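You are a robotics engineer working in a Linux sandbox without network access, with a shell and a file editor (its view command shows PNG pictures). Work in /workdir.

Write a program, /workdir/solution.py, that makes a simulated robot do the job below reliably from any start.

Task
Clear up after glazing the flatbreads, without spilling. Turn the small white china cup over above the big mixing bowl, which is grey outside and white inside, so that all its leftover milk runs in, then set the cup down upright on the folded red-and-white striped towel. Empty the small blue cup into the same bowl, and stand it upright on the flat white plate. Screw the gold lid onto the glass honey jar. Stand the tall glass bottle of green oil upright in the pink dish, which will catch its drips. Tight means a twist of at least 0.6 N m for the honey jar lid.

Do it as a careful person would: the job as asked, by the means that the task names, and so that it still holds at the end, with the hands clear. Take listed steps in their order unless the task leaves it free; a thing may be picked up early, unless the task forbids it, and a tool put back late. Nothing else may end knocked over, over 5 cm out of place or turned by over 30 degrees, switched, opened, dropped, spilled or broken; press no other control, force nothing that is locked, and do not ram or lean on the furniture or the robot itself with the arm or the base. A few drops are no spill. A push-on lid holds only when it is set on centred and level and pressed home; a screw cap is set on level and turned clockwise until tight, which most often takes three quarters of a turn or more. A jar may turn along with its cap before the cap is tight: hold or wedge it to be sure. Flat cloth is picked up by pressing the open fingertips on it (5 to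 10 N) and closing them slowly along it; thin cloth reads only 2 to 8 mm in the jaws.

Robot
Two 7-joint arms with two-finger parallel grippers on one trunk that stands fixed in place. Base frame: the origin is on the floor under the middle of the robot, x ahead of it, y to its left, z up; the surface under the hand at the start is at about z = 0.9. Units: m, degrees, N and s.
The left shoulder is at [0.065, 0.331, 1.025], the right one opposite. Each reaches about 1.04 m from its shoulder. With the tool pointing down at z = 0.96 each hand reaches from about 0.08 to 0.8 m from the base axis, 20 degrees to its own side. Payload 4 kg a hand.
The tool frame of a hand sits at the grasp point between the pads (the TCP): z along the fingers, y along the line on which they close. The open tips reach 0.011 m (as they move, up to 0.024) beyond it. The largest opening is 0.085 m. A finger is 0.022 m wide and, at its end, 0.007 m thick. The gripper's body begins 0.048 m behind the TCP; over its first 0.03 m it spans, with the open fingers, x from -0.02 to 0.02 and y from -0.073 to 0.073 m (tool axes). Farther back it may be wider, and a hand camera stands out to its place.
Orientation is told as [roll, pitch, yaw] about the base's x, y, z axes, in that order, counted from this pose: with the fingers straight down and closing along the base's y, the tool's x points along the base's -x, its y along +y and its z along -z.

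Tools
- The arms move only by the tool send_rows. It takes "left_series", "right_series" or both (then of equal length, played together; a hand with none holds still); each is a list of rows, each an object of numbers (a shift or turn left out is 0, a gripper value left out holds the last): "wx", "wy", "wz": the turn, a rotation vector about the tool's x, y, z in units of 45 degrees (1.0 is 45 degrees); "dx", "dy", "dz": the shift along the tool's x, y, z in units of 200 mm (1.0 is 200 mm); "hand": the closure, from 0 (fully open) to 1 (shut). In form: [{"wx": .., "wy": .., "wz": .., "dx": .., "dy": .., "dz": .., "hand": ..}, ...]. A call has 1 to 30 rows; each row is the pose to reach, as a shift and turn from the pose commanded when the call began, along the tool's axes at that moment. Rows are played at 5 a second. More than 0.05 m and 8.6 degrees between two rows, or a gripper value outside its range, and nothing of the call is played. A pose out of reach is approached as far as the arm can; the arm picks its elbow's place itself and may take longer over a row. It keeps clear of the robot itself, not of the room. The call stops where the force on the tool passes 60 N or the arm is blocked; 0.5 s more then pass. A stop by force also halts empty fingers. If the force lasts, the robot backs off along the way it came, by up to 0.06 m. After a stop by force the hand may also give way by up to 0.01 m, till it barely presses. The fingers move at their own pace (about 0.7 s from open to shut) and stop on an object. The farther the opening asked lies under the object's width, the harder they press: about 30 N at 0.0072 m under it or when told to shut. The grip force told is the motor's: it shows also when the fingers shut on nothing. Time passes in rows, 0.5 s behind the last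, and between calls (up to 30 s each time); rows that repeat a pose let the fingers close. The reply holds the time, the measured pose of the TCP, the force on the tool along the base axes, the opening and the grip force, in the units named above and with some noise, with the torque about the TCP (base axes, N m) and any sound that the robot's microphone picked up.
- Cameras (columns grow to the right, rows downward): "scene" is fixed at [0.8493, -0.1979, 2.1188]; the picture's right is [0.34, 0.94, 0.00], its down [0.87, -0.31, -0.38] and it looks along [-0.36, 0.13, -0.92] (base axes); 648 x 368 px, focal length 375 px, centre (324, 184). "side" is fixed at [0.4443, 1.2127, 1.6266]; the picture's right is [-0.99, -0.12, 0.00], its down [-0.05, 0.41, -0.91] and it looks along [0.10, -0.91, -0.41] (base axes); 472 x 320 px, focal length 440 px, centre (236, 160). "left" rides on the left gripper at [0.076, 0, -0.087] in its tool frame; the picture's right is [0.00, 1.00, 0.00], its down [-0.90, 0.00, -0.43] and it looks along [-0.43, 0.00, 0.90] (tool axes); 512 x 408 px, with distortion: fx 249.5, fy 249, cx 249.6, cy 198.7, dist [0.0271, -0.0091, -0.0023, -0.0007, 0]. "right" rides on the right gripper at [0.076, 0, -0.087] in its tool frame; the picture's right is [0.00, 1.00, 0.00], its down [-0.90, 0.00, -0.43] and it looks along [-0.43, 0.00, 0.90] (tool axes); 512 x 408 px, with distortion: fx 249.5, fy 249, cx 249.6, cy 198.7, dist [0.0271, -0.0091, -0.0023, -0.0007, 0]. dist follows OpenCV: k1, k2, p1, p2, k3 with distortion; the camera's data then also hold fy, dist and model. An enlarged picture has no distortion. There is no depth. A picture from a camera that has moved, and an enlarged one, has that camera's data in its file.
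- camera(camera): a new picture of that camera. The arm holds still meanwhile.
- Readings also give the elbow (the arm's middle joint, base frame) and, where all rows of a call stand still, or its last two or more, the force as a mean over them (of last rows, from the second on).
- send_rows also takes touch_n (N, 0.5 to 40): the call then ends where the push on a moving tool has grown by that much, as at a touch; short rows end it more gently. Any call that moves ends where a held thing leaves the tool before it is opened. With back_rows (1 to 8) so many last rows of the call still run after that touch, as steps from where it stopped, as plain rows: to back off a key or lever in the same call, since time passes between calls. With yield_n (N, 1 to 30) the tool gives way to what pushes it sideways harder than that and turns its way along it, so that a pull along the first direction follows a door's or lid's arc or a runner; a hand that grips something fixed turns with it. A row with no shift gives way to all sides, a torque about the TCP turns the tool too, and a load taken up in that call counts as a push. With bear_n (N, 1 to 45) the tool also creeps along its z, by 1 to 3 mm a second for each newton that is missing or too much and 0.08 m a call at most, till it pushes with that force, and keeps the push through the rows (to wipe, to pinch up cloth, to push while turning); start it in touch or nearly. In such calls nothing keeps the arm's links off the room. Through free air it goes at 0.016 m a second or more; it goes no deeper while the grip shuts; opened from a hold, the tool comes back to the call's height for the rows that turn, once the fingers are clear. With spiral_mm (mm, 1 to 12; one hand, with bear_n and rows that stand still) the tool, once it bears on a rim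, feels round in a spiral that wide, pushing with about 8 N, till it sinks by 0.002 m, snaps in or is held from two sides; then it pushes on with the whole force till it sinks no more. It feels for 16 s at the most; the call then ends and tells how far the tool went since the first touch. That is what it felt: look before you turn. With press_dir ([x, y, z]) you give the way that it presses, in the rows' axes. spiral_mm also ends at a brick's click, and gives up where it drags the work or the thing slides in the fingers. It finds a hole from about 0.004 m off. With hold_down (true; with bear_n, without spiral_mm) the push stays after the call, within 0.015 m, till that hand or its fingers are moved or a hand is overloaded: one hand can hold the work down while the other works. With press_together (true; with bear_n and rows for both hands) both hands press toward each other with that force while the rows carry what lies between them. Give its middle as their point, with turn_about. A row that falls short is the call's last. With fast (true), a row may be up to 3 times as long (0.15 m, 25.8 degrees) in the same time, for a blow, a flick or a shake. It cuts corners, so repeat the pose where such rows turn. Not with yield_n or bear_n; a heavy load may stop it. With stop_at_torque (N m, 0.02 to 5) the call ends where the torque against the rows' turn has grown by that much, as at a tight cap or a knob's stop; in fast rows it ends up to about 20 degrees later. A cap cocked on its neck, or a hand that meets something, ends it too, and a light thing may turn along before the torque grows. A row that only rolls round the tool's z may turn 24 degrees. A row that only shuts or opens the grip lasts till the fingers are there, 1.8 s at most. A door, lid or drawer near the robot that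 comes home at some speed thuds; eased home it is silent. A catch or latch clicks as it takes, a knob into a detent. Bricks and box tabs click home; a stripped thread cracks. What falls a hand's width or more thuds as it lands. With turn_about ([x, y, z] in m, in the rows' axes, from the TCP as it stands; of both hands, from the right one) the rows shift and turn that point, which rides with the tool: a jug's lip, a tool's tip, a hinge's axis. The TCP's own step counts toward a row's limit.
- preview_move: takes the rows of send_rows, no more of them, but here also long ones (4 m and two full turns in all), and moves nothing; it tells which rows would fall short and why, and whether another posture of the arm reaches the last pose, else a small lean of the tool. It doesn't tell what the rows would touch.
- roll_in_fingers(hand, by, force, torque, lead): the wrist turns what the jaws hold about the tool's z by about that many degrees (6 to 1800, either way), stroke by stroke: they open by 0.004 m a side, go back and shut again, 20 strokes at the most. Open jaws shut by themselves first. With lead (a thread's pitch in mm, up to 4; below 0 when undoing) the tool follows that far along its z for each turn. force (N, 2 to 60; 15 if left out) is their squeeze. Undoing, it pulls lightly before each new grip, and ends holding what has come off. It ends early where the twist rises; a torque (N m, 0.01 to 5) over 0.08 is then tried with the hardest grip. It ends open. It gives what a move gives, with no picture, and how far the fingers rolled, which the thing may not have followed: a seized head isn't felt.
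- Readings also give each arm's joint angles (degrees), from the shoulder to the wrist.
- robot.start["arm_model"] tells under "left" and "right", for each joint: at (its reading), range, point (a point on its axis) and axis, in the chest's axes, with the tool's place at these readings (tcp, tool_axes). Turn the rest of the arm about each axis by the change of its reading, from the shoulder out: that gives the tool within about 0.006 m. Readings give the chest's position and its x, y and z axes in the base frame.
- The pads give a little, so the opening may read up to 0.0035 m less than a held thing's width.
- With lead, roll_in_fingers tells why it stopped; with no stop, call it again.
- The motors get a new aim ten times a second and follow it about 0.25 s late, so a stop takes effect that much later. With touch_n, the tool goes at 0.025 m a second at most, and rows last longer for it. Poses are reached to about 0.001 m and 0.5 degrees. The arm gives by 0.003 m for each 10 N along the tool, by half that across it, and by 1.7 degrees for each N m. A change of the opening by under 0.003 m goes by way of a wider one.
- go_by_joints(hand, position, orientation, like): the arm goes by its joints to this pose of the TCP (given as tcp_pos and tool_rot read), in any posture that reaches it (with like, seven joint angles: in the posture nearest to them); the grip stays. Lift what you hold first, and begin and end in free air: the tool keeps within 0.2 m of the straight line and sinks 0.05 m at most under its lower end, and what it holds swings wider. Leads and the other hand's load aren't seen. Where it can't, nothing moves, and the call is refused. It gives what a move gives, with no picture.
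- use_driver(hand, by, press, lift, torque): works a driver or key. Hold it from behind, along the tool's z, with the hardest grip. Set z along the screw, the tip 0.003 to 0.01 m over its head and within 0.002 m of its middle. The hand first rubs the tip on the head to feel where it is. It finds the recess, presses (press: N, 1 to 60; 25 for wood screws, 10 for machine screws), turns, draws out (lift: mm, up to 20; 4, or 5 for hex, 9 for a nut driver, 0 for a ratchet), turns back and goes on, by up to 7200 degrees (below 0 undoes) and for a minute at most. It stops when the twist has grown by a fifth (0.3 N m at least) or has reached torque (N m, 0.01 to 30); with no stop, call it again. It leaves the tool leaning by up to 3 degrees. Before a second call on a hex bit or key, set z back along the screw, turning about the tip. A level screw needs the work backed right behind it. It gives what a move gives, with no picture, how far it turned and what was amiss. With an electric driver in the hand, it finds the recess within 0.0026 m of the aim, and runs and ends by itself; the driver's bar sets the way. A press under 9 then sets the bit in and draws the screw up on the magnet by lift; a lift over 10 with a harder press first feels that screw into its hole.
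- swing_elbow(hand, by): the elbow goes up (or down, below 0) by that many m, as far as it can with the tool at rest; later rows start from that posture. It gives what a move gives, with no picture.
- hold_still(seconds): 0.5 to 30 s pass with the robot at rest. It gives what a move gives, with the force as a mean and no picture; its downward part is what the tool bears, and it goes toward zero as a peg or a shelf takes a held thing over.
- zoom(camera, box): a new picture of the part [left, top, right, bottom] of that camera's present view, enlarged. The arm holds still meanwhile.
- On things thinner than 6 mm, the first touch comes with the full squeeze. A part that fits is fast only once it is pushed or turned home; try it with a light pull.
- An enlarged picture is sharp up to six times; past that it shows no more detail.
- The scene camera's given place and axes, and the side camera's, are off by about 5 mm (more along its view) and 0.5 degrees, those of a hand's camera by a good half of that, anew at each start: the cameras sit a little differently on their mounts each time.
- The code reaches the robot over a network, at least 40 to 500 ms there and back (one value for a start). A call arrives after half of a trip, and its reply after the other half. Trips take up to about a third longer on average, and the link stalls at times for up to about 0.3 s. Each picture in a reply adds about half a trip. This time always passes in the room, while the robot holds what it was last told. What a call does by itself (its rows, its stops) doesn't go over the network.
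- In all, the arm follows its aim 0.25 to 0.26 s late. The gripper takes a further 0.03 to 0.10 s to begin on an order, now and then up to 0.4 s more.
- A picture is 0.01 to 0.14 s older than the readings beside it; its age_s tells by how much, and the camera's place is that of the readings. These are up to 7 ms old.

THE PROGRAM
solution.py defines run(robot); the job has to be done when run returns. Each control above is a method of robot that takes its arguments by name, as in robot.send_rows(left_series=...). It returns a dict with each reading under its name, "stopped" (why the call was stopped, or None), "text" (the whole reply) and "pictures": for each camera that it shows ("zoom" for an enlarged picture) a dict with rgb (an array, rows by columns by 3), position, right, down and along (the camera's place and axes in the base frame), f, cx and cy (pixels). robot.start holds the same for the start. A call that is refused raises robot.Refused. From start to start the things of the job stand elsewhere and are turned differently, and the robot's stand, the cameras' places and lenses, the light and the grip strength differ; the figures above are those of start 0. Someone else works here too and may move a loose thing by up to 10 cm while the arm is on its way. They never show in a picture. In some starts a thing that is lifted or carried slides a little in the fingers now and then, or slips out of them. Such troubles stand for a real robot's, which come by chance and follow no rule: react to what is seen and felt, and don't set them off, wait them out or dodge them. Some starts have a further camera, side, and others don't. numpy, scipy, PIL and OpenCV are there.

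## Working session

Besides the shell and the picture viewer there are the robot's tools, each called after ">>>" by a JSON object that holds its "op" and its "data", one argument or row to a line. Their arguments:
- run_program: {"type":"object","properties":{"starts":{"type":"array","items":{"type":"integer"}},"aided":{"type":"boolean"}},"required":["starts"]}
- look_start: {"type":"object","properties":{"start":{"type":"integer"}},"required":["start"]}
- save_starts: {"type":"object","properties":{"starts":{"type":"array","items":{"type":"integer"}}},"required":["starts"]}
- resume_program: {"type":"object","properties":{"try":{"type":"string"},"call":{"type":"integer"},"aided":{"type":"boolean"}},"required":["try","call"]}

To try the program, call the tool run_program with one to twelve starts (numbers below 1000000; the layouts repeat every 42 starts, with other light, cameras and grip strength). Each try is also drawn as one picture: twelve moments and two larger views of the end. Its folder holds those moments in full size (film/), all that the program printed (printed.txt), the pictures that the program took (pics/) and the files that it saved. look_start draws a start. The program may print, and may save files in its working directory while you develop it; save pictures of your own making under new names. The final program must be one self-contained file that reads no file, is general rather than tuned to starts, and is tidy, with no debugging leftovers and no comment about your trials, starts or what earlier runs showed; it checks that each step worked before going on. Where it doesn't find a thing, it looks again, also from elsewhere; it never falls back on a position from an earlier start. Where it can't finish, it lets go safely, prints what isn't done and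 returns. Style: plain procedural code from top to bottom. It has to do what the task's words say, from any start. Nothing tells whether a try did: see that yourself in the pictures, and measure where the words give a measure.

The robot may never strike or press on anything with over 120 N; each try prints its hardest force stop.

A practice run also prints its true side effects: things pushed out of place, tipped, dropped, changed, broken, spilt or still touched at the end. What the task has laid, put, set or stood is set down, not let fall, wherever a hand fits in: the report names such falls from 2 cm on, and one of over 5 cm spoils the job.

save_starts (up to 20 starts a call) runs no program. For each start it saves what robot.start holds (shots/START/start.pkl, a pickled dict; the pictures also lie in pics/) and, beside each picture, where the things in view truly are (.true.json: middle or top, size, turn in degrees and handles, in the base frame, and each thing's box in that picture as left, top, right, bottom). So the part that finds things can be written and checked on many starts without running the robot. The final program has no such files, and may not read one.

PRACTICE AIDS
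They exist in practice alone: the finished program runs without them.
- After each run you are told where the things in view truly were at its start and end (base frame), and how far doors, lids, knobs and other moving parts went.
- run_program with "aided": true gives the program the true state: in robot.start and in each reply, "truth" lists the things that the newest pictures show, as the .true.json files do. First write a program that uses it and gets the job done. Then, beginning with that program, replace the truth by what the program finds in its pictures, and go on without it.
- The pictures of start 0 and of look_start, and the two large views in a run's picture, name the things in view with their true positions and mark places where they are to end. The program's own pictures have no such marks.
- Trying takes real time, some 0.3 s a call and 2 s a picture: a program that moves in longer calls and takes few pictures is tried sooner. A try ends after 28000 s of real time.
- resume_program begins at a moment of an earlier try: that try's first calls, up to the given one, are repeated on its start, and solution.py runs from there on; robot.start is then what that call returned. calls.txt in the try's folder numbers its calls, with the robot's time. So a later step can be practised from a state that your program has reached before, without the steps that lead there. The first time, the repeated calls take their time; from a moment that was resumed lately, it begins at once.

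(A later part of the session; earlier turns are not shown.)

>>> {"op": "run_program", "data": {
  "starts": [15,57,1,11,26,2,44,21],
  "aided": true
}}

```text
start 15: the program ran to its end; ended at 54 s after 28 calls; force stops 0; side effects: none; picture: runs/011_start15/film.png
truly, at the start (base frame, m): ramekin middle [0.363, 0.238, 0.923], turned 44.0 degrees; stoneware mixing bowl middle [0.695, -0.231, 0.962], turned 129.0 degrees; folded tea towel middle [0.379, -0.016, 0.908], turned -161.0 degrees; ramekin middle [0.535, 0.269, 0.923], turned 75.0 degrees; side plate middle [0.82, 0.122, 0.91], turned 180.0 degrees; honey jar middle [0.308, -0.498, 0.948], turned -123.0 degrees; olive oil bottle middle [0.706, 0.318, 1.096], turned 113.0 degrees; deep dish middle [0.899, 0.343, 0.92], turned 13.0 degrees; honey jar lid middle [0.28, -0.188, 0.907], turned 180.0 degrees; red dough scraper middle [0.347, 0.378, 0.903], turned -177.0 degrees
truly, at the end (base frame, m): ramekin middle [0.363, 0.238, 0.923], turned 44.0 degrees; stoneware mixing bowl middle [0.695, -0.231, 0.962], turned 129.0 degrees; folded tea towel middle [0.379, -0.016, 0.908], turned -161.0 degrees; ramekin middle [0.535, 0.269, 0.923], turned 75.0 degrees; side plate middle [0.82, 0.122, 0.91], turned 180.0 degrees; honey jar middle [0.308, -0.498, 0.948], turned -123.0 degrees; olive oil bottle middle [0.898, 0.345, 1.101], turned 112.0 degrees; deep dish middle [0.899, 0.343, 0.92], turned 13.0 degrees
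1] w 0.03 gf 32.1 q [-49.0, 56.7, -113.8, 104.6, 136.4, 67.0, -78.2] {}
still left t 35.9 p [0.7063, 0.3183, 1.3234] r [30.5, 89.9, -149.6] F [0.4, -0.1, -16.6] T [0.02, 0.02, -0.03] w 0.03 gf 31.7 q [-49.0, 56.7, -113.8, 104.6, 136.4, 67.0, -78.2] {}
   true bottle [0.706, 0.318, 1.182] 113.0 0 [0.986, 1.378] wall 50
carry left t 38.3 p [0.7542, 0.3246, 1.3232] r [34.8, 89.8, -145.3] F [0.8, 0.0, -17.0] T [-0.04, -0.04, -0.02] w 0.03 gf 31.9 q [-45.4, 58.7, -109.9, 96.9, 138.4, 62.0, -75.2] {}
[ 0.   7.9  7.1  3.4 -4.3  1.3 -0. ]
carry left t 40.6 p [0.8019, 0.3311, 1.3236] r [20.6, 89.7, -159.4] F [0.5, 0.2, -16.0] T [0.02, 0.06, -0.01] w 0.03 gf 31.9 q [-41.6, 60.4, -106.5, 88.3, 139.1, 56.6, -71.6] {}
[ 0.   9.   7.1  3.  -4.   1.6  0. ]
carry left t 42.3 p [0.8501, 0.3368, 1.3235] r [32.0, 89.6, -148.1] F [-0.2, 1.3, -15.6] T [0.05, 0.02, -0.02] w 0.03 gf 31.7 q [-37.1, 62.5, -104.3, 78.7, 139.4, 51.6, -67.0] {}
[ 0.  10.3  7.   2.5 -3.6  2.  -0. ]
carry left t 43.3 p [0.8994, 0.343, 1.3226] r [48.3, 89.8, -131.8] F [1.2, -1.4, -15.9] T [-0.12, -0.1, 0.0] w 0.03 gf 31.5 q [-32.2, 64.0, -101.3, 67.7, 138.5, 45.1, -62.4] {}
[ 0.  11.7  6.6  2.1 -3.2  2.4  0. ]
still left t 44.8 p [0.8992, 0.3433, 1.3231] r [36.0, 89.6, -144.0] F [-0.4, -0.1, -14.8] T [-0.01, -0.04, 0.02] w 0.03 gf 31.8 q [-32.2, 63.8, -101.3, 67.5, 137.9, 45.2, -62.1] {}
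   true bottle [0.899, 0.344, 1.181] 112.0 0 [0.985, 1.377] wall 70
low left t 46.5 p [0.8983, 0.3433, 1.2778] r [17.1, 89.5, -163.0] F [-0.8, 0.1, -15.9] T [0.02, 0.06, -0.01] w 0.03 gf 31.4 q [-33.7, 68.1, -101.2, 73.5, 145.1, 47.0, -67.3] {}
touch left t 49.4 p [0.8969, 0.343, 1.2434] r [23.1, 89.8, -156.9] F [1.4, 0.2, -5.5] T [-0.09, 0.04, 0.0] w 0.03 gf 31.7 q [-34.5, 71.2, -100.1, 77.4, 150.8, 48.1, -71.7] {'stopped in row 11 (left hand)': "the force on the tool changed by as much as was asked; the commanded pose now lies on the row's line, as far along as the tool got"}
still left t 51.0 p [0.8969, 0.343, 1.2434] r [20.2, 89.8, -159.8] F [0.1, 0.6, -8.8] T [-0.06, -0.08, 0.02] w 0.03 gf 31.4 q [-34.5, 71.2, -100.1, 77.4, 150.7, 48.1, -71.7] {}
   true bottle [0.897, 0.344, 1.101] 112.0 0 [0.905, 1.298] wall 85
open left t 54.0 p [0.8998, 0.3439, 1.2375] r [100.7, 89.9, -79.1] F [0.5, -0.1, -0.4] T [-0.02, 0.02, 0.01] w 0.0846 gf 0.1 q [-34.3, 72.0, -99.8, 77.4, 152.1, 48.0, -72.4] {}
   true bottle [0.898, 0.345, 1.101] 112.0 0 [0.905, 1.297] wall 99
   true dish [0.899, 0.343, 0.92] 13.0 0 [0.9, 0.941] wall 99

start 57: the program ran to its end; ended at 53 s after 27 calls; force stops 0; side effects: none; picture: runs/011_start57/film.png
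truly, at the start (base frame, m): ramekin middle [0.363, 0.238, 0.923], turned 44.0 degrees; stoneware mixing bowl middle [0.695, -0.231, 0.962], turned 129.0 degrees; folded tea towel middle [0.379, -0.016, 0.908], turned -161.0 degrees; ramekin middle [0.535, 0.269, 0.923], turned 75.0 degrees; side plate middle [0.82, 0.122, 0.91], turned 180.0 degrees; honey jar middle [0.308, -0.498, 0.948], turned -123.0 degrees; olive oil bottle middle [0.706, 0.318, 1.096], turned 113.0 degrees; deep dish middle [0.899, 0.343, 0.92], turned 13.0 degrees; honey jar lid middle [0.28, -0.188, 0.907], turned 180.0 degrees
truly, at the end (base frame, m): ramekin middle [0.363, 0.238, 0.923], turned 44.0 degrees; stoneware mixing bowl middle [0.695, -0.231, 0.962], turned 129.0 degrees; folded tea towel middle [0.379, -0.016, 0.908], turned -161.0 degrees; ramekin middle [0.535, 0.269, 0.923], turned 75.0 degrees; side plate middle [0.82, 0.122, 0.91], turned 180.0 degrees; honey jar middle [0.308, -0.498, 0.948], turned -123.0 degrees; olive oil bottle middle [0.907, 0.341, 1.101], turned 128.0 degrees; deep dish middle [0.899, 0.343, 0.92], turned 13.0 degrees
6] T [0.0, 0.03, 0.01] w 0.0294 gf 34.6 q [-66.6, 49.1, -88.6, 85.2, -35.6, 21.2, 84.5] {}
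still left t 33.0 p [0.7075, 0.3189, 1.3215] r [-97.2, 89.9, 42.9] F [0.7, 0.6, -16.4] T [0.0, 0.02, 0.03] w 0.0294 gf 35.2 q [-66.6, 49.1, -88.6, 85.2, -35.6, 21.2, 84.5] {}
   true bottle [0.709, 0.319, 1.179] 113.0 0 [0.983, 1.376] wall 49
carry left t 35.5 p [0.7559, 0.325, 1.3238] r [4.2, 89.7, 147.8] F [0.4, 0.6, -15.9] T [0.03, -0.02, 0.04] w 0.0294 gf 34.6 q [-59.8, 48.6, -82.9, 78.6, -34.5, 19.6, 82.3] {}
[ 0.   5.6  7.5  6.6  1.7  0.7 -0. ]
carry left t 37.2 p [0.8047, 0.3319, 1.321] r [20.9, 89.9, 168.4] F [-0.2, 1.0, -15.4] T [-0.01, 0.04, -0.01] w 0.0294 gf 35.2 q [-52.9, 49.6, -77.9, 72.3, -33.2, 16.8, 81.0] {}
[ 0.   7.3  7.5  6.7  1.4  0.8 -0. ]
carry left t 38.9 p [0.8514, 0.3393, 1.3196] r [36.6, 89.6, -172.0] F [0.9, 0.1, -17.0] T [0.03, 0.08, 0.03] w 0.0294 gf 35.1 q [-45.7, 49.7, -71.0, 64.9, -32.2, 15.6, 77.8] {}
[ 0.   9.1  7.1  7.   1.3  1.  -0. ]
carry left t 40.9 p [0.9001, 0.3436, 1.3229] r [30.1, 89.4, -174.9] F [0.1, -0.1, -16.5] T [0.12, 0.08, 0.0] w 0.0294 gf 34.6 q [-36.9, 50.3, -61.9, 54.7, -30.7, 16.4, 72.7] {}
[ 0.  11.1  6.3  7.4  1.4  1.5 -0. ]
still left t 42.5 p [0.9, 0.3437, 1.3239] r [38.7, 89.6, -166.2] F [0.5, 0.3, -15.8] T [-0.05, 0.19, -0.02] w 0.0294 gf 35.0 q [-37.0, 50.3, -62.1, 54.7, -30.7, 16.2, 72.9] {}
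   true bottle [0.903, 0.343, 1.179] 129.0 1 [0.982, 1.377] wall 73
low left t 45.0 p [0.8994, 0.3428, 1.2774] r [18.1, 89.8, 173.0] F [-0.2, 0.0, -16.1] T [0.0, -0.06, 0.04] w 0.0294 gf 34.5 q [-40.4, 55.9, -70.5, 61.3, -29.2, 9.8, 80.4] {}
touch left t 48.0 p [0.8984, 0.3419, 1.2449] r [-110.3, 89.8, 44.6] F [1.4, -0.4, -8.3] T [0.04, -0.08, 0.03] w 0.0294 gf 34.9 q [-42.2, 60.8, -75.9, 65.3, -26.5, 5.6, 84.5] {'stopped in row 11 (left hand)': "the force on the tool changed by as much as was asked; the commanded pose now lies on the row's line, as far along as the tool got"}
still left t 49.6 p [0.8984, 0.3421, 1.2449] r [-113.3, 89.9, 41.5] F [0.0, 0.3, -10.4] T [0.05, -0.02, -0.02] w 0.0294 gf 34.9 q [-42.2, 60.7, -75.9, 65.3, -26.5, 5.6, 84.4] {}
   true bottle [0.902, 0.342, 1.102] 129.0 1 [0.904, 1.299] wall 91
open left t 52.5 p [0.8998, 0.3437, 1.2405] r [153.2, 89.9, -51.9] F [0.6, -0.4, -0.1] T [0.0, 0.03, 0.02] w 0.0854 gf 0.1 q [-42.2, 61.6, -76.4, 65.3, -26.2, 5.3, 84.8] {}
   true bottle [0.907, 0.341, 1.101] 128.0 0 [0.905, 1.297] wall 114
   true dish [0.899, 0.343, 0.92] 13.0 0 [0.9, 0.941] wall 114

start 1: the program ran to its end; ended at 50 s after 27 calls; force stops 0; side effects: none; picture: runs/011_start1/film.png
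truly, at the start (base frame, m): ramekin middle [0.286, 0.123, 0.923], turned -86.0 degrees; stoneware mixing bowl middle [0.709, -0.246, 0.962], turned -5.0 degrees; folded tea towel middle [0.318, -0.054, 0.908], turned 60.0 degrees; ramekin middle [0.596, 0.16, 0.923], turned 0.0 degrees; side plate middle [0.854, 0.062, 0.91], turned 70.0 degrees; honey jar middle [0.309, -0.288, 0.948], turned 77.0 degrees; olive oil bottle middle [0.68, 0.369, 1.096], turned -110.0 degrees; deep dish middle [0.865, 0.324, 0.92], turned -176.0 degrees; honey jar lid middle [0.244, -0.2, 0.907], turned 180.0 degrees; red dough scraper middle [0.311, 0.366, 0.903], turned -177.0 degrees
truly, at the end (base frame, m): ramekin middle [0.286, 0.123, 0.923], turned -86.0 degrees; stoneware mixing bowl middle [0.709, -0.246, 0.962], turned -5.0 degrees; folded tea towel middle [0.318, -0.054, 0.908], turned 60.0 degrees; ramekin middle [0.596, 0.16, 0.923], turned 0.0 degrees; side plate middle [0.854, 0.062, 0.91], turned 70.0 degrees; honey jar middle [0.309, -0.288, 0.948], turned 77.0 degrees; olive oil bottle middle [0.866, 0.324, 1.101], turned -141.0 degrees; deep dish middle [0.865, 0.324, 0.92], turned -176.0 degrees
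6 q [-123.4, -49.8, -65.7, 68.2, -45.6, 57.9, -9.2] {}
still left t 32.4 p [0.68, 0.3687, 1.3225] r [0.2, 64.9, -139.9] F [0.0, -0.9, -15.8] T [-0.01, -0.02, -0.02] w 0.0308 gf 35.9 q [-123.4, -49.8, -65.7, 68.2, -45.6, 57.9, -9.1] {}
   true bottle [0.679, 0.368, 1.18] -110.0 0 [0.983, 1.376] wall 51
carry left t 33.9 p [0.7273, 0.3573, 1.3242] r [0.3, 65.1, -147.2] F [-0.2, 0.6, -15.7] T [0.0, 0.12, 0.06] w 0.0308 gf 35.9 q [-128.0, -47.4, -72.9, 64.2, -49.6, 54.3, -4.2] {}
[ 0.  -6.4 -6.6  5.5 -0.3  4.6  0. ]
carry left t 36.0 p [0.7727, 0.3467, 1.3229] r [0.0, 64.8, -154.8] F [0.9, 0.1, -16.2] T [0.01, 0.03, 0.01] w 0.0308 gf 36.2 q [-134.3, -45.4, -80.9, 59.0, -53.9, 52.5, 1.5] {}
[ 0.  -7.9 -6.2  5.5  0.1  4.6  0. ]
carry left t 37.7 p [0.8199, 0.335, 1.3228] r [0.1, 64.9, -162.5] F [0.5, -0.3, -16.4] T [0.06, -0.01, -0.04] w 0.0308 gf 35.4 q [-142.5, -44.6, -89.5, 52.3, -59.3, 51.6, 7.8] {}
[ 0.  -9.8 -5.5  5.5  0.5  4.5 -0. ]
carry left t 39.5 p [0.8654, 0.3252, 1.3239] r [0.2, 64.7, -169.7] F [-0.2, 0.3, -16.1] T [0.07, -0.05, 0.0] w 0.0308 gf 36.2 q [-152.8, -45.5, -97.4, 41.7, -65.1, 53.8, 11.9] {}
[  0.  -11.7  -4.4   5.1   0.8   4.5   0. ]
still left t 41.0 p [0.8653, 0.3247, 1.3241] r [0.1, 64.7, -169.8] F [-0.6, -1.0, -16.8] T [0.02, -0.01, 0.0] w 0.0308 gf 35.4 q [-152.8, -45.5, -97.4, 41.7, -65.1, 53.8, 11.9] {}
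   true bottle [0.865, 0.324, 1.181] -141.0 0 [0.984, 1.377] wall 71
low left t 43.3 p [0.867, 0.3257, 1.2781] r [-0.6, 64.7, -170.4] F [-0.1, 0.6, -16.2] T [0.15, -0.06, -0.02] w 0.0308 gf 35.7 q [-148.5, -46.6, -98.6, 52.0, -67.2, 47.0, 18.5] {}
touch left t 46.1 p [0.8648, 0.3249, 1.2446] r [0.1, 64.8, -169.9] F [1.2, -0.9, -7.6] T [0.0, 0.02, -0.01] w 0.0308 gf 35.9 q [-146.0, -47.0, -100.5, 59.2, -70.1, 41.9, 24.1] {'stopped in row 11 (left hand)': "the force on the tool changed by as much as was asked; the commanded pose now lies on the row's line, as far along as the tool got"}
still left t 47.6 p [0.8649, 0.3248, 1.2446] r [0.1, 64.8, -169.9] F [0.8, 0.2, -9.7] T [-0.01, 0.05, 0.0] w 0.0308 gf 36.1 q [-146.0, -47.0, -100.5, 59.1, -70.1, 41.9, 24.0] {}
   true bottle [0.865, 0.324, 1.101] -141.0 0 [0.905, 1.298] wall 90
open left t 50.2 p [0.8658, 0.3243, 1.2392] r [0.1, 64.8, -169.8] F [-0.2, 0.3, 0.3] T [0.0, -0.02, -0.02] w 0.0853 gf 0.0 q [-145.8, -47.4, -100.7, 59.7, -70.4, 41.3, 24.3] {}
   true bottle [0.866, 0.324, 1.101] -141.0 0 [0.905, 1.297] wall 96
   true dish [0.865, 0.324, 0.92] -176.0 0 [0.9, 0.941] wall 96

start 11: the program ran to its end; ended at 53 s after 27 calls; force stops 0; side effects: oil bottle broken; spilled 1118 ml or g; something was spilt; picture: runs/011_start11/film.png
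truly, at the start (base frame, m): ramekin middle [0.25, 0.293, 0.923], turned 16.0 degrees; stoneware mixing bowl middle [0.767, -0.227, 0.962], turned 150.0 degrees; folded tea towel middle [0.29, -0.012, 0.908], turned 128.0 degrees; ramekin middle [0.685, 0.164, 0.923], turned -141.0 degrees; side plate middle [0.873, 0.11, 0.91], turned 180.0 degrees; honey jar middle [0.297, -0.336, 0.948], turned 169.0 degrees; olive oil bottle middle [0.604, 0.335, 1.096], turned 25.0 degrees; deep dish middle [1.016, 0.328, 0.92], turned -1.0 degrees; honey jar lid middle [0.333, -0.2, 0.907], turned 180.0 degrees; red dough scraper middle [0.4, 0.366, 0.903], turned -177.0 degrees
truly, at the end (base frame, m): ramekin middle [0.25, 0.293, 0.923], turned 16.0 degrees; stoneware mixing bowl middle [0.767, -0.227, 0.962], turned 150.0 degrees; folded tea towel middle [0.29, -0.012, 0.908], turned 128.0 degrees; ramekin middle [0.685, 0.164, 0.923], turned -141.0 degrees; side plate middle [0.873, 0.11, 0.91], turned 180.0 degrees; honey jar middle [0.297, -0.336, 0.948], turned 169.0 degrees; olive oil bottle middle [-2.991, -5.102, -60.016], turned 93.0 degrees; deep dish middle [1.026, 0.306, 0.92], turned 19.0 degrees
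1, 0.3326, 1.3231] r [71.8, 89.9, -137.1] F [0.2, 0.4, -16.8] T [-0.06, 0.15, 0.02] w 0.0301 gf 34.5 q [-69.9, 46.5, -93.1, 93.3, -43.9, 4.4, 90.2] {}
[ 0.   3.6  7.3  7.   0.4 -0.  -0. ]
carry left t 39.8 p [0.8107, 0.333, 1.323] r [-4.3, 89.8, 158.0] F [0.5, 0.0, -16.7] T [0.0, 0.02, -0.02] w 0.0301 gf 35.0 q [-52.0, 47.5, -83.8, 81.9, -49.1, -10.2, 96.3] {}
[ 0.   7.6  7.2  6.9 -0.9 -0.6 -0. ]
carry left t 41.5 p [0.9152, 0.3302, 1.3182] r [25.9, 89.2, -160.3] F [-0.3, 0.1, -16.5] T [0.02, 0.09, 0.05] w 0.0301 gf 34.5 q [-31.0, 48.8, -67.3, 63.4, -54.1, -18.6, 98.0] {}
[ 0.  11.9  5.5  7.1 -1.6 -0.7 -0. ]
the left hand fell short (stopped in row 5 (left hand): the arm was blocked; the commanded pose is now the measured one)
carry left t 43.7 p [1.0317, 0.3303, 1.2687] r [-1.7, 86.4, -176.8] F [1.9, -0.9, -3.9] T [-0.01, -0.01, 0.06] w 0.0297 gf 35.2 q [-7.5, 63.0, -58.0, 26.2, -75.9, -24.9, 127.8] {'stops so far': 1, 'stopped in row 5 (left hand)': 'the arm was blocked; the commanded pose is now the measured one'}
[ 0.  15.7  2.   5.9 -1.7 -3.1  0. ]
still left t 45.2 p [1.0314, 0.3305, 1.2687] r [-1.3, 86.4, -176.4] F [0.3, -1.1, -4.5] T [0.11, -0.09, 0.03] w 0.0297 gf 34.8 q [-7.6, 62.9, -57.9, 26.4, -75.7, -24.8, 127.5] {'stops so far': 1}
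   true bottle [1.007, 0.331, 1.131] 73.0 10 [0.928, 1.334] wall 82
low left t 46.6 p [1.0179, 0.3286, 1.2715] r [-19.9, 89.5, 165.0] F [1.0, 0.2, -5.3] T [0.1, 0.02, 0.01] w 0.0297 gf 34.5 q [-10.9, 60.4, -55.7, 36.7, -57.8, -24.6, 105.3] {'stops so far': 1}
touch left t 48.3 p [1.0145, 0.3279, 1.2721] r [-145.8, 89.5, 39.2] F [0.9, -1.0, -1.7] T [0.05, 0.05, 0.0] w 0.0297 gf 34.8 q [-11.4, 59.8, -54.6, 38.8, -53.8, -24.7, 100.1] {'stops so far': 1, 'stopped in row 6 (left hand)': "the force on the tool changed by as much as was asked; the commanded pose now lies on the row's line, as far along as the tool got"}
still left t 49.9 p [1.015, 0.3278, 1.2719] r [-123.2, 89.7, 61.7] F [0.5, -1.0, -3.8] T [0.29, 0.07, 0.05] w 0.0297 gf 35.0 q [-11.2, 59.9, -54.5, 38.4, -54.9, -24.6, 101.2] {'stops so far': 1}
   true bottle [0.998, 0.329, 1.133] 73.0 7 [0.932, 1.334] wall 93
open left t 52.7 p [1.016, 0.3272, 1.27] r [153.3, 89.8, -21.6] F [0.5, -0.4, -0.8] T [-0.01, -0.03, 0.01] w 0.0856 gf 0.0 q [-11.0, 60.1, -54.3, 38.2, -54.5, -24.8, 100.4] {'heard': 'crash', 'stops so far': 1}
   true bottle [-2.991, -5.102, -60.016] 93.0 95 [-60.094, -59.938] wall 248
   true dish [1.026, 0.306, 0.92] 19.0 0 [0.9, 0.941] wall 248

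start 26: the program crashed; ended at 33 s after 12 calls; force stops 0; side effects: oil bottle is still touched; picture: runs/011_start26/film.png
truly, at the start (base frame, m): ramekin middle [0.245, 0.238, 0.923], turned -45.0 degrees; stoneware mixing bowl middle [0.757, -0.184, 0.962], turned -111.0 degrees; folded tea towel middle [0.4, -0.025, 0.908], turned 176.0 degrees; ramekin middle [0.628, 0.178, 0.923], turned 18.0 degrees; side plate middle [0.866, 0.11, 0.91], turned 180.0 degrees; honey jar middle [0.421, -0.476, 0.948], turned -38.0 degrees; olive oil bottle middle [0.663, 0.419, 1.096], turned 40.0 degrees; deep dish middle [0.935, 0.323, 0.92], turned 1.0 degrees; red dough scraper middle [0.393, 0.366, 0.903], turned -177.0 degrees; honey jar lid middle [0.326, -0.2, 0.907], turned 180.0 degrees
truly, at the end (base frame, m): ramekin middle [0.245, 0.238, 0.923], turned -45.0 degrees; stoneware mixing bowl middle [0.757, -0.184, 0.962], turned -111.0 degrees; folded tea towel middle [0.4, -0.025, 0.908], turned 176.0 degrees; ramekin middle [0.628, 0.178, 0.923], turned 18.0 degrees; side plate middle [0.866, 0.11, 0.91], turned 180.0 degrees; honey jar middle [0.421, -0.476, 0.948], turned -38.0 degrees; olive oil bottle middle [0.666, 0.415, 1.097], turned 28.0 degrees; deep dish middle [0.935, 0.323, 0.92], turned 1.0 degrees; red dough scraper middle [0.393, 0.366, 0.903], turned -177.0 degrees
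bottle low
 left t 17.8 p [0.1671, 0.5563, 1.308] r [-0.3, 18.0, -115.3] F [-0.4, -0.6, -0.2] T [-0.01, 0.03, -0.01] w 0.0851 gf 0.0 q [-63.9, -15.0, 0.3, 72.0, 0.6, 105.0, -0.3] {}
 right t 17.8 p [0.1665, -0.5563, 1.3076] r [0.1, 17.9, 114.9] F [0.1, 0.2, 0.6] T [0.02, 0.02, 0.01] w 0.0854 gf 0.1 q [-62.1, -15.0, 1.4, 72.1, 1.0, 105.1, -1.1] {}
{'hand': 'left', 'cost': np.float64(21.785463796042343), 'posture': array([-2.21859826, -1.43729437, -1.12642287,  0.98792188, -0.39894612,
        1.43481006, -1.08853434]), 'entry': array([ 0.6438987 ,  0.31067115,  1.15      , 80.        , 80.        ,
        0.        ]), 'legs': [array([[ 0.663,  0.419,  1.15 , 80.   , 80.   ,  0.   ]]), array([[ 0.663,  0.419,  1.235, 80.   , 80.   ,  0.   ],
       [ 0.935,  0.323,  1.235, 35.   , 80.   ,  0.   ],
       [ 0.935,  0.323,  1.16 , 35.   , 80.   ,  0.   ]])]}
pre left t 25.7 p [0.6439, 0.311, 1.1495] r [-0.7, 80.2, -100.5] F [0.4, 0.5, -0.6] T [-0.01, -0.01, 0.03] w 0.0851 gf 0.1 q [-125.5, -76.0, -79.5, 56.4, -7.3, 79.8, -71.1] {}
gripped left t 30.9 p [0.6639, 0.4177, 1.1519] r [-0.1, 80.1, -99.9] F [-2.2, 0.3, 0.4] T [0.01, -0.01, -0.04] w 0.0615 gf 34.3 q [-131.7, -74.9, -79.9, 64.7, -9.0, 65.6, -68.0] {}
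Traceback (most recent call last):
  File "solution.py", line 519, in run
    globals()[fn](mode)
    ~~~~~~~~~~~~~^^^^^^
  File "solution.py", line 475, in bottle
    follow(h,up,stride=0.012); show(h,'lifted'); print(torques(h)); still(h); still(h); seen('bottle')
    ~~~~~~^^^^^^^^^^^^^^^^^^^
  File "solution.py", line 355, in follow
    raise Trouble(f"the {hand} hand fell short ({remarks or reply['stopped']})")
<run_path>.Trouble: the left hand fell short (stopped in row 8 (left hand): the held thing left the tool; the commanded pose is now the measured one)

start 2: the program ran to its end; ended at 94 s after 37 calls; force stops 0; side effects: none; picture: runs/011_start2/film.png
truly, at the start (base frame, m): ramekin middle [0.413, 0.133, 0.923], turned 8.0 degrees; stoneware mixing bowl middle [0.574, -0.184, 0.962], turned -4.0 degrees; folded tea towel middle [0.309, -0.066, 0.908], turned -172.0 degrees; ramekin middle [0.501, 0.312, 0.923], turned -127.0 degrees; side plate middle [0.876, 0.017, 0.91], turned -10.0 degrees; honey jar middle [0.291, -0.462, 0.948], turned 118.0 degrees; olive oil bottle middle [0.656, 0.36, 1.096], turned -77.0 degrees; deep dish middle [0.813, 0.307, 0.92], turned 97.0 degrees; honey jar lid middle [0.28, -0.218, 0.907], turned 180.0 degrees; red dough scraper middle [0.347, 0.348, 0.903], turned -177.0 degrees
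truly, at the end (base frame, m): ramekin middle [0.413, 0.133, 0.923], turned 8.0 degrees; stoneware mixing bowl middle [0.574, -0.184, 0.962], turned -4.0 degrees; folded tea towel middle [0.309, -0.066, 0.908], turned -172.0 degrees; ramekin middle [0.501, 0.312, 0.923], turned -127.0 degrees; side plate middle [0.876, 0.017, 0.91], turned -10.0 degrees; honey jar middle [0.292, -0.461, 0.948], turned 48.0 degrees; olive oil bottle middle [0.656, 0.36, 1.096], turned -77.0 degrees; deep dish middle [0.813, 0.307, 0.92], turned 97.0 degrees; honey jar lid middle [0.292, -0.461, 0.993], turned -140.0 degrees
nd)': "the force on the tool changed by as much as was asked; the commanded pose now lies on the row's line, as far along as the tool got"}
   true jar [0.291, -0.462, 0.948] 118.0 0 [0.9, 0.996] wall 65
   true lid [0.292, -0.461, 1.003] -160.0 0 [0.996, 1.01] wall 65
turn right t 40.7 p [0.2914, -0.4604, 1.0097] r [-0.1, -0.2, -129.9] F [-0.2, -0.6, 7.3] T [0.09, 0.15, 0.03] w 0.0595 gf 37.3 q [-15.5, -3.4, 13.1, 117.0, 1.1, 66.5, 78.3] {}
   true jar [0.29, -0.461, 0.948] 108.0 0 [0.9, 0.996] wall 71
   true lid [0.29, -0.461, 0.995] 140.0 0 [0.988, 1.002] wall 71
turn right t 42.9 p [0.2916, -0.4603, 1.0089] r [0.0, 0.0, 169.9] F [-0.4, -0.8, 6.9] T [0.01, 0.07, 0.1] w 0.0595 gf 37.3 q [-18.1, -3.4, 11.0, 117.0, 0.6, 66.3, 18.8] {}
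   true jar [0.29, -0.46, 0.948] 103.0 0 [0.9, 0.996] wall 77
   true lid [0.29, -0.46, 0.995] 80.0 0 [0.988, 1.002] wall 77
turn right t 45.1 p [0.2912, -0.4603, 1.0085] r [-0.1, 0.1, 109.7] F [0.4, -0.4, 7.7] T [0.05, 0.14, 0.02] w 0.0595 gf 37.7 q [-20.6, -3.4, 8.6, 117.2, 0.5, 66.0, -41.3] {}
   true jar [0.291, -0.459, 0.948] 98.0 0 [0.9, 0.996] wall 83
   true lid [0.291, -0.459, 0.994] 20.0 0 [0.987, 1.001] wall 83
turn right t 47.4 p [0.2911, -0.4601, 1.0081] r [0.0, 0.1, 49.9] F [-1.8, -0.3, 6.9] T [0.03, 0.09, 0.06] w 0.0595 gf 37.7 q [-22.9, -3.1, 6.3, 117.0, 0.4, 66.1, -101.0] {}
   true jar [0.292, -0.459, 0.948] 94.0 0 [0.9, 0.996] wall 88
   true lid [0.292, -0.459, 0.993] -40.0 0 [0.986, 1.0] wall 88
turn right t 49.6 p [0.2919, -0.46, 1.0074] r [0.1, -0.1, -9.9] F [-0.1, -0.4, 8.1] T [0.01, 0.05, 0.07] w 0.0595 gf 37.6 q [-25.2, -3.1, 4.3, 117.1, 0.1, 65.9, -160.4] {}
   true jar [0.293, -0.46, 0.948] 88.0 0 [0.9, 0.996] wall 94
   true lid [0.293, -0.46, 0.993] -100.0 0 [0.986, 1.0] wall 94
rolled right t 92.5 p [0.291, -0.4595, 1.0085] r [0.5, -0.2, 130.0] F [-0.9, -0.4, 0.2] T [-0.01, 0.03, -0.01] w 0.0731 gf 0.1 q [-17.4, -3.2, 11.2, 117.0, 1.0, 66.6, -21.9] {'fingers rolled': 400.0, 'strokes': 4}
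   true jar [0.292, -0.461, 0.948] 48.0 0 [0.9, 0.996] wall 162
   true lid [0.292, -0.461, 0.993] -140.0 0 [0.986, 1.0] wall 162
holder left t 92.5 p [0.1675, 0.5566, 1.3078] r [-0.1, 18.2, -115.0] F [-0.1, 0.7, 0.0] T [0.01, -0.04, -0.03] w 0.0854 gf 0.0 q [-62.0, -15.2, 1.4, 72.2, 1.0, 104.7, -1.1] {'fingers rolled': 400.0, 'strokes': 4}
still right t 94.3 p [0.291, -0.4595, 1.0084] r [0.5, -0.3, 130.0] F [-0.4, 0.0, 0.3] T [0.01, 0.02, 0.02] w 0.0731 gf 0.1 q [-17.4, -3.2, 11.2, 117.0, 1.0, 66.6, -21.9] {}

start 44: the program ran to its end; ended at 69 s after 45 calls; force stops 0; side effects: honey jar is still touched; honey jar/cap is still touched; picture: runs/011_start44/film.png
truly, at the start (base frame, m): ramekin middle [0.413, 0.133, 0.923], turned 8.0 degrees; stoneware mixing bowl middle [0.574, -0.184, 0.962], turned -4.0 degrees; folded tea towel middle [0.309, -0.066, 0.908], turned -172.0 degrees; ramekin middle [0.501, 0.312, 0.923], turned -127.0 degrees; side plate middle [0.876, 0.017, 0.91], turned -10.0 degrees; honey jar middle [0.291, -0.462, 0.948], turned 118.0 degrees; olive oil bottle middle [0.656, 0.36, 1.096], turned -77.0 degrees; deep dish middle [0.813, 0.307, 0.92], turned 97.0 degrees; honey jar lid middle [0.28, -0.218, 0.907], turned 180.0 degrees; red dough scraper middle [0.347, 0.348, 0.903], turned -177.0 degrees
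truly, at the end (base frame, m): ramekin middle [0.413, 0.133, 0.923], turned 8.0 degrees; stoneware mixing bowl middle [0.574, -0.184, 0.962], turned -4.0 degrees; folded tea towel middle [0.309, -0.066, 0.908], turned -172.0 degrees; ramekin middle [0.501, 0.312, 0.923], turned -127.0 degrees; side plate middle [0.876, 0.017, 0.91], turned -10.0 degrees; honey jar middle [0.292, -0.463, 0.948], turned 119.0 degrees; olive oil bottle middle [0.656, 0.36, 1.096], turned -77.0 degrees; deep dish middle [0.813, 0.307, 0.92], turned 97.0 degrees; honey jar lid middle [0.292, -0.463, 0.993], turned -72.0 degrees
, -0.8, -0.1] T [0.0, -0.08, 0.01] w 0.0586 gf 27.5 q [-10.0, -3.6, 19.0, 117.0, 1.3, 66.2, 138.6] {'stopped in row 7 (right hand)': "the force on the tool changed by as much as was asked; the commanded pose now lies on the row's line, as far along as the tool got"}
   true jar [0.292, -0.462, 0.948] 119.0 0 [0.9, 0.996] wall 105
   true lid [0.292, -0.462, 0.996] -167.0 0 [0.988, 1.003] wall 105
turn right t 58.5 p [0.2916, -0.463, 1.0088] r [0.2, 0.0, -129.9] F [-2.6, 1.4, 10.0] T [0.01, 0.03, 0.04] w 0.0586 gf 27.2 q [-12.6, -3.5, 16.6, 117.1, 1.1, 66.1, 78.8] {}
   true jar [0.292, -0.462, 0.948] 119.0 0 [0.9, 0.996] wall 115
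   true lid [0.292, -0.462, 0.995] 133.0 0 [0.988, 1.002] wall 115
turn right t 60.9 p [0.2915, -0.4626, 1.0084] r [0.0, -0.1, 170.1] F [-3.3, 3.4, 6.7] T [-0.02, 0.04, 0.04] w 0.0586 gf 27.3 q [-15.0, -3.2, 14.2, 117.0, 0.9, 66.2, 18.9] {}
   true jar [0.292, -0.463, 0.948] 119.0 0 [0.9, 0.996] wall 123
   true lid [0.292, -0.463, 0.994] 73.0 0 [0.987, 1.001] wall 123
turn right t 63.2 p [0.2919, -0.4623, 1.0078] r [0.0, -0.2, 110.2] F [-0.4, 2.6, 7.6] T [0.01, 0.1, 0.03] w 0.0586 gf 28.2 q [-17.4, -3.0, 12.2, 117.0, 0.5, 66.1, -40.4] {}
   true jar [0.292, -0.463, 0.948] 119.0 0 [0.9, 0.996] wall 131
   true lid [0.292, -0.463, 0.994] 13.0 0 [0.986, 1.001] wall 131
turn right t 65.5 p [0.2928, -0.4622, 1.0069] r [0.1, -0.1, 50.1] F [-1.4, 2.7, 7.5] T [0.0, 0.04, 0.01] w 0.0586 gf 26.7 q [-19.5, -2.8, 10.1, 117.0, 0.4, 65.9, -100.5] {}
   true jar [0.292, -0.463, 0.948] 119.0 0 [0.9, 0.996] wall 137
   true lid [0.292, -0.463, 0.993] -47.0 0 [0.986, 1.0] wall 137
turn right t 67.2 p [0.2924, -0.4623, 1.0067] r [0.2, -0.1, 27.2] F [-0.1, 0.4, 0.8] T [-0.04, 0.11, -0.18] w 0.0586 gf 26.6 q [-20.4, -2.8, 9.4, 117.0, 0.3, 66.0, -123.2] {'stopped in row 4 (right hand)': 'the torque grew by the amount asked; the commanded pose is now the measured one'}
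   true jar [0.293, -0.462, 0.948] 119.0 0 [0.9, 0.996] wall 145
   true lid [0.293, -0.462, 0.993] -72.0 0 [0.986, 1.0] wall 145
holder left t 67.2 p [0.2901, -0.4564, 0.9473] r [-0.8, 80.2, 108.3] F [1.4, 1.5, 0.2] T [0.12, 0.03, 0.19] w 0.0682 gf 28.5 q [71.7, 55.5, -5.7, 92.1, -6.5, -48.2, 8.4] {'stopped in row 4 (right hand)': 'the torque grew by the amount asked; the commanded pose is now the measured one'}
still right t 69.1 p [0.2925, -0.4624, 1.0067] r [0.2, -0.1, 27.3] F [0.0, -1.1, -0.3] T [-0.06, 0.08, -0.13] w 0.0586 gf 26.7 q [-20.4, -2.8, 9.4, 116.9, 0.3, 66.0, -123.1] {}

start 21: the program ran to its end; ended at 102 s after 47 calls; force stops 0; side effects: honey jar is still touched; picture: runs/011_start21/film.png
truly, at the start (base frame, m): ramekin middle [0.309, 0.145, 0.923], turned -9.0 degrees; stoneware mixing bowl middle [0.599, -0.238, 0.962], turned 2.0 degrees; folded tea towel middle [0.32, -0.093, 0.908], turned 131.0 degrees; ramekin middle [0.455, 0.238, 0.923], turned 58.0 degrees; side plate middle [0.861, -0.019, 0.91], turned 92.0 degrees; honey jar middle [0.319, -0.421, 0.948], turned -100.0 degrees; olive oil bottle middle [0.619, 0.357, 1.096], turned 122.0 degrees; deep dish middle [0.793, 0.25, 0.92], turned 159.0 degrees; red dough scraper middle [0.302, 0.316, 0.903], turned -177.0 degrees; honey jar lid middle [0.235, -0.25, 0.907], turned 180.0 degrees
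truly, at the end (base frame, m): ramekin middle [0.309, 0.145, 0.923], turned -9.0 degrees; stoneware mixing bowl middle [0.599, -0.238, 0.962], turned 2.0 degrees; folded tea towel middle [0.32, -0.093, 0.908], turned 131.0 degrees; ramekin middle [0.455, 0.238, 0.923], turned 58.0 degrees; side plate middle [0.861, -0.019, 0.91], turned 92.0 degrees; honey jar middle [0.318, -0.419, 0.948], turned -105.0 degrees; olive oil bottle middle [0.619, 0.357, 1.096], turned 122.0 degrees; deep dish middle [0.793, 0.25, 0.92], turned 159.0 degrees; honey jar lid middle [0.318, -0.419, 0.993], turned 169.0 degrees
truly, parts that move: fifth steel cupboard door turns from 0 (shut) to 100 (open) degrees: 0 at the start, 0 to 0 on the way, 0 at the end
ht tool went since the first touch': [-0.0046, 0.0022, -0.0058]}
   true jar [0.316, -0.42, 0.948] -100.0 0 [0.9, 0.996] wall 157
   true lid [0.317, -0.419, 0.997] 159.0 5 [0.986, 1.008] wall 157
turn right t 76.5 p [0.3165, -0.4181, 1.0115] r [-1.4, -0.3, -51.8] F [2.6, -6.0, 7.3] T [-0.11, -0.25, 0.04] w 0.0583 gf 36.1 q [-86.4, 38.1, -108.8, 113.8, 36.5, 83.6, 95.4] {}
   true jar [0.317, -0.419, 0.948] -100.0 0 [0.9, 0.996] wall 168
   true lid [0.317, -0.419, 0.997] 100.0 3 [0.987, 1.006] wall 168
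turn right t 78.8 p [0.3172, -0.4186, 1.0099] r [-0.4, -0.8, -111.7] F [2.8, -3.8, 7.6] T [-0.01, -0.22, 0.05] w 0.0583 gf 36.1 q [-97.1, 21.8, -99.6, 114.0, 23.2, 72.0, 57.3] {}
   true jar [0.317, -0.419, 0.948] -100.0 0 [0.9, 0.996] wall 177
   true lid [0.317, -0.419, 0.995] 40.0 0 [0.988, 1.002] wall 177
turn right t 81.1 p [0.3173, -0.4186, 1.0094] r [0.5, -1.0, -171.9] F [5.8, -3.4, 6.9] T [-0.02, -0.07, 0.07] w 0.0583 gf 35.6 q [-106.8, 4.1, -90.3, 113.8, 5.3, 67.0, 22.4] {}
   true jar [0.316, -0.419, 0.948] -100.0 0 [0.9, 0.997] wall 184
   true lid [0.316, -0.419, 0.995] -20.0 1 [0.987, 1.002] wall 184
turn right t 83.4 p [0.3175, -0.4193, 1.0089] r [0.8, -0.4, 128.2] F [3.7, -2.5, 7.1] T [0.3, -0.45, 0.06] w 0.0583 gf 35.9 q [-114.4, -10.5, -82.3, 113.8, -10.5, 68.5, -15.5] {}
   true jar [0.316, -0.419, 0.948] -101.0 1 [0.9, 0.997] wall 191
   true lid [0.317, -0.418, 0.994] -80.0 1 [0.986, 1.002] wall 191
turn right t 85.7 p [0.3166, -0.4195, 1.0083] r [-0.2, 0.9, 68.4] F [2.4, -4.5, 8.3] T [-0.03, -0.53, 0.07] w 0.0583 gf 35.7 q [-121.5, -26.8, -71.9, 114.7, -25.6, 75.0, -53.2] {}
   true jar [0.317, -0.42, 0.948] -101.0 1 [0.9, 0.997] wall 198
   true lid [0.317, -0.419, 0.993] -140.0 1 [0.986, 1.001] wall 198
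rolled right t 100.0 p [0.3182, -0.4174, 1.0076] r [0.6, 0.9, 77.6] F [0.6, 0.5, -0.3] T [-0.02, 0.04, -0.01] w 0.0732 gf 0.0 q [-120.2, -23.4, -75.1, 114.2, -22.5, 73.4, -49.3] {'fingers rolled': 40.0, 'strokes': 2}
   true jar [0.318, -0.419, 0.948] -105.0 0 [0.9, 0.996] wall 228
   true lid [0.318, -0.419, 0.993] 169.0 0 [0.986, 1.0] wall 228
holder left t 100.0 p [0.3167, -0.4158, 0.9478] r [-0.6, 80.0, 119.4] F [0.6, 0.9, -0.8] T [0.08, -0.06, -0.03] w 0.0668 gf 32.9 q [60.1, 58.2, -28.9, 96.2, 158.0, 60.0, -146.1] {'fingers rolled': 40.0, 'strokes': 2}
still right t 101.8 p [0.3182, -0.4174, 1.0076] r [0.6, 0.9, 77.6] F [-1.3, 0.2, -0.9] T [0.01, 0.02, -0.03] w 0.0732 gf 0.0 q [-120.2, -23.4, -75.1, 114.2, -22.5, 73.4, -49.3] {}
```

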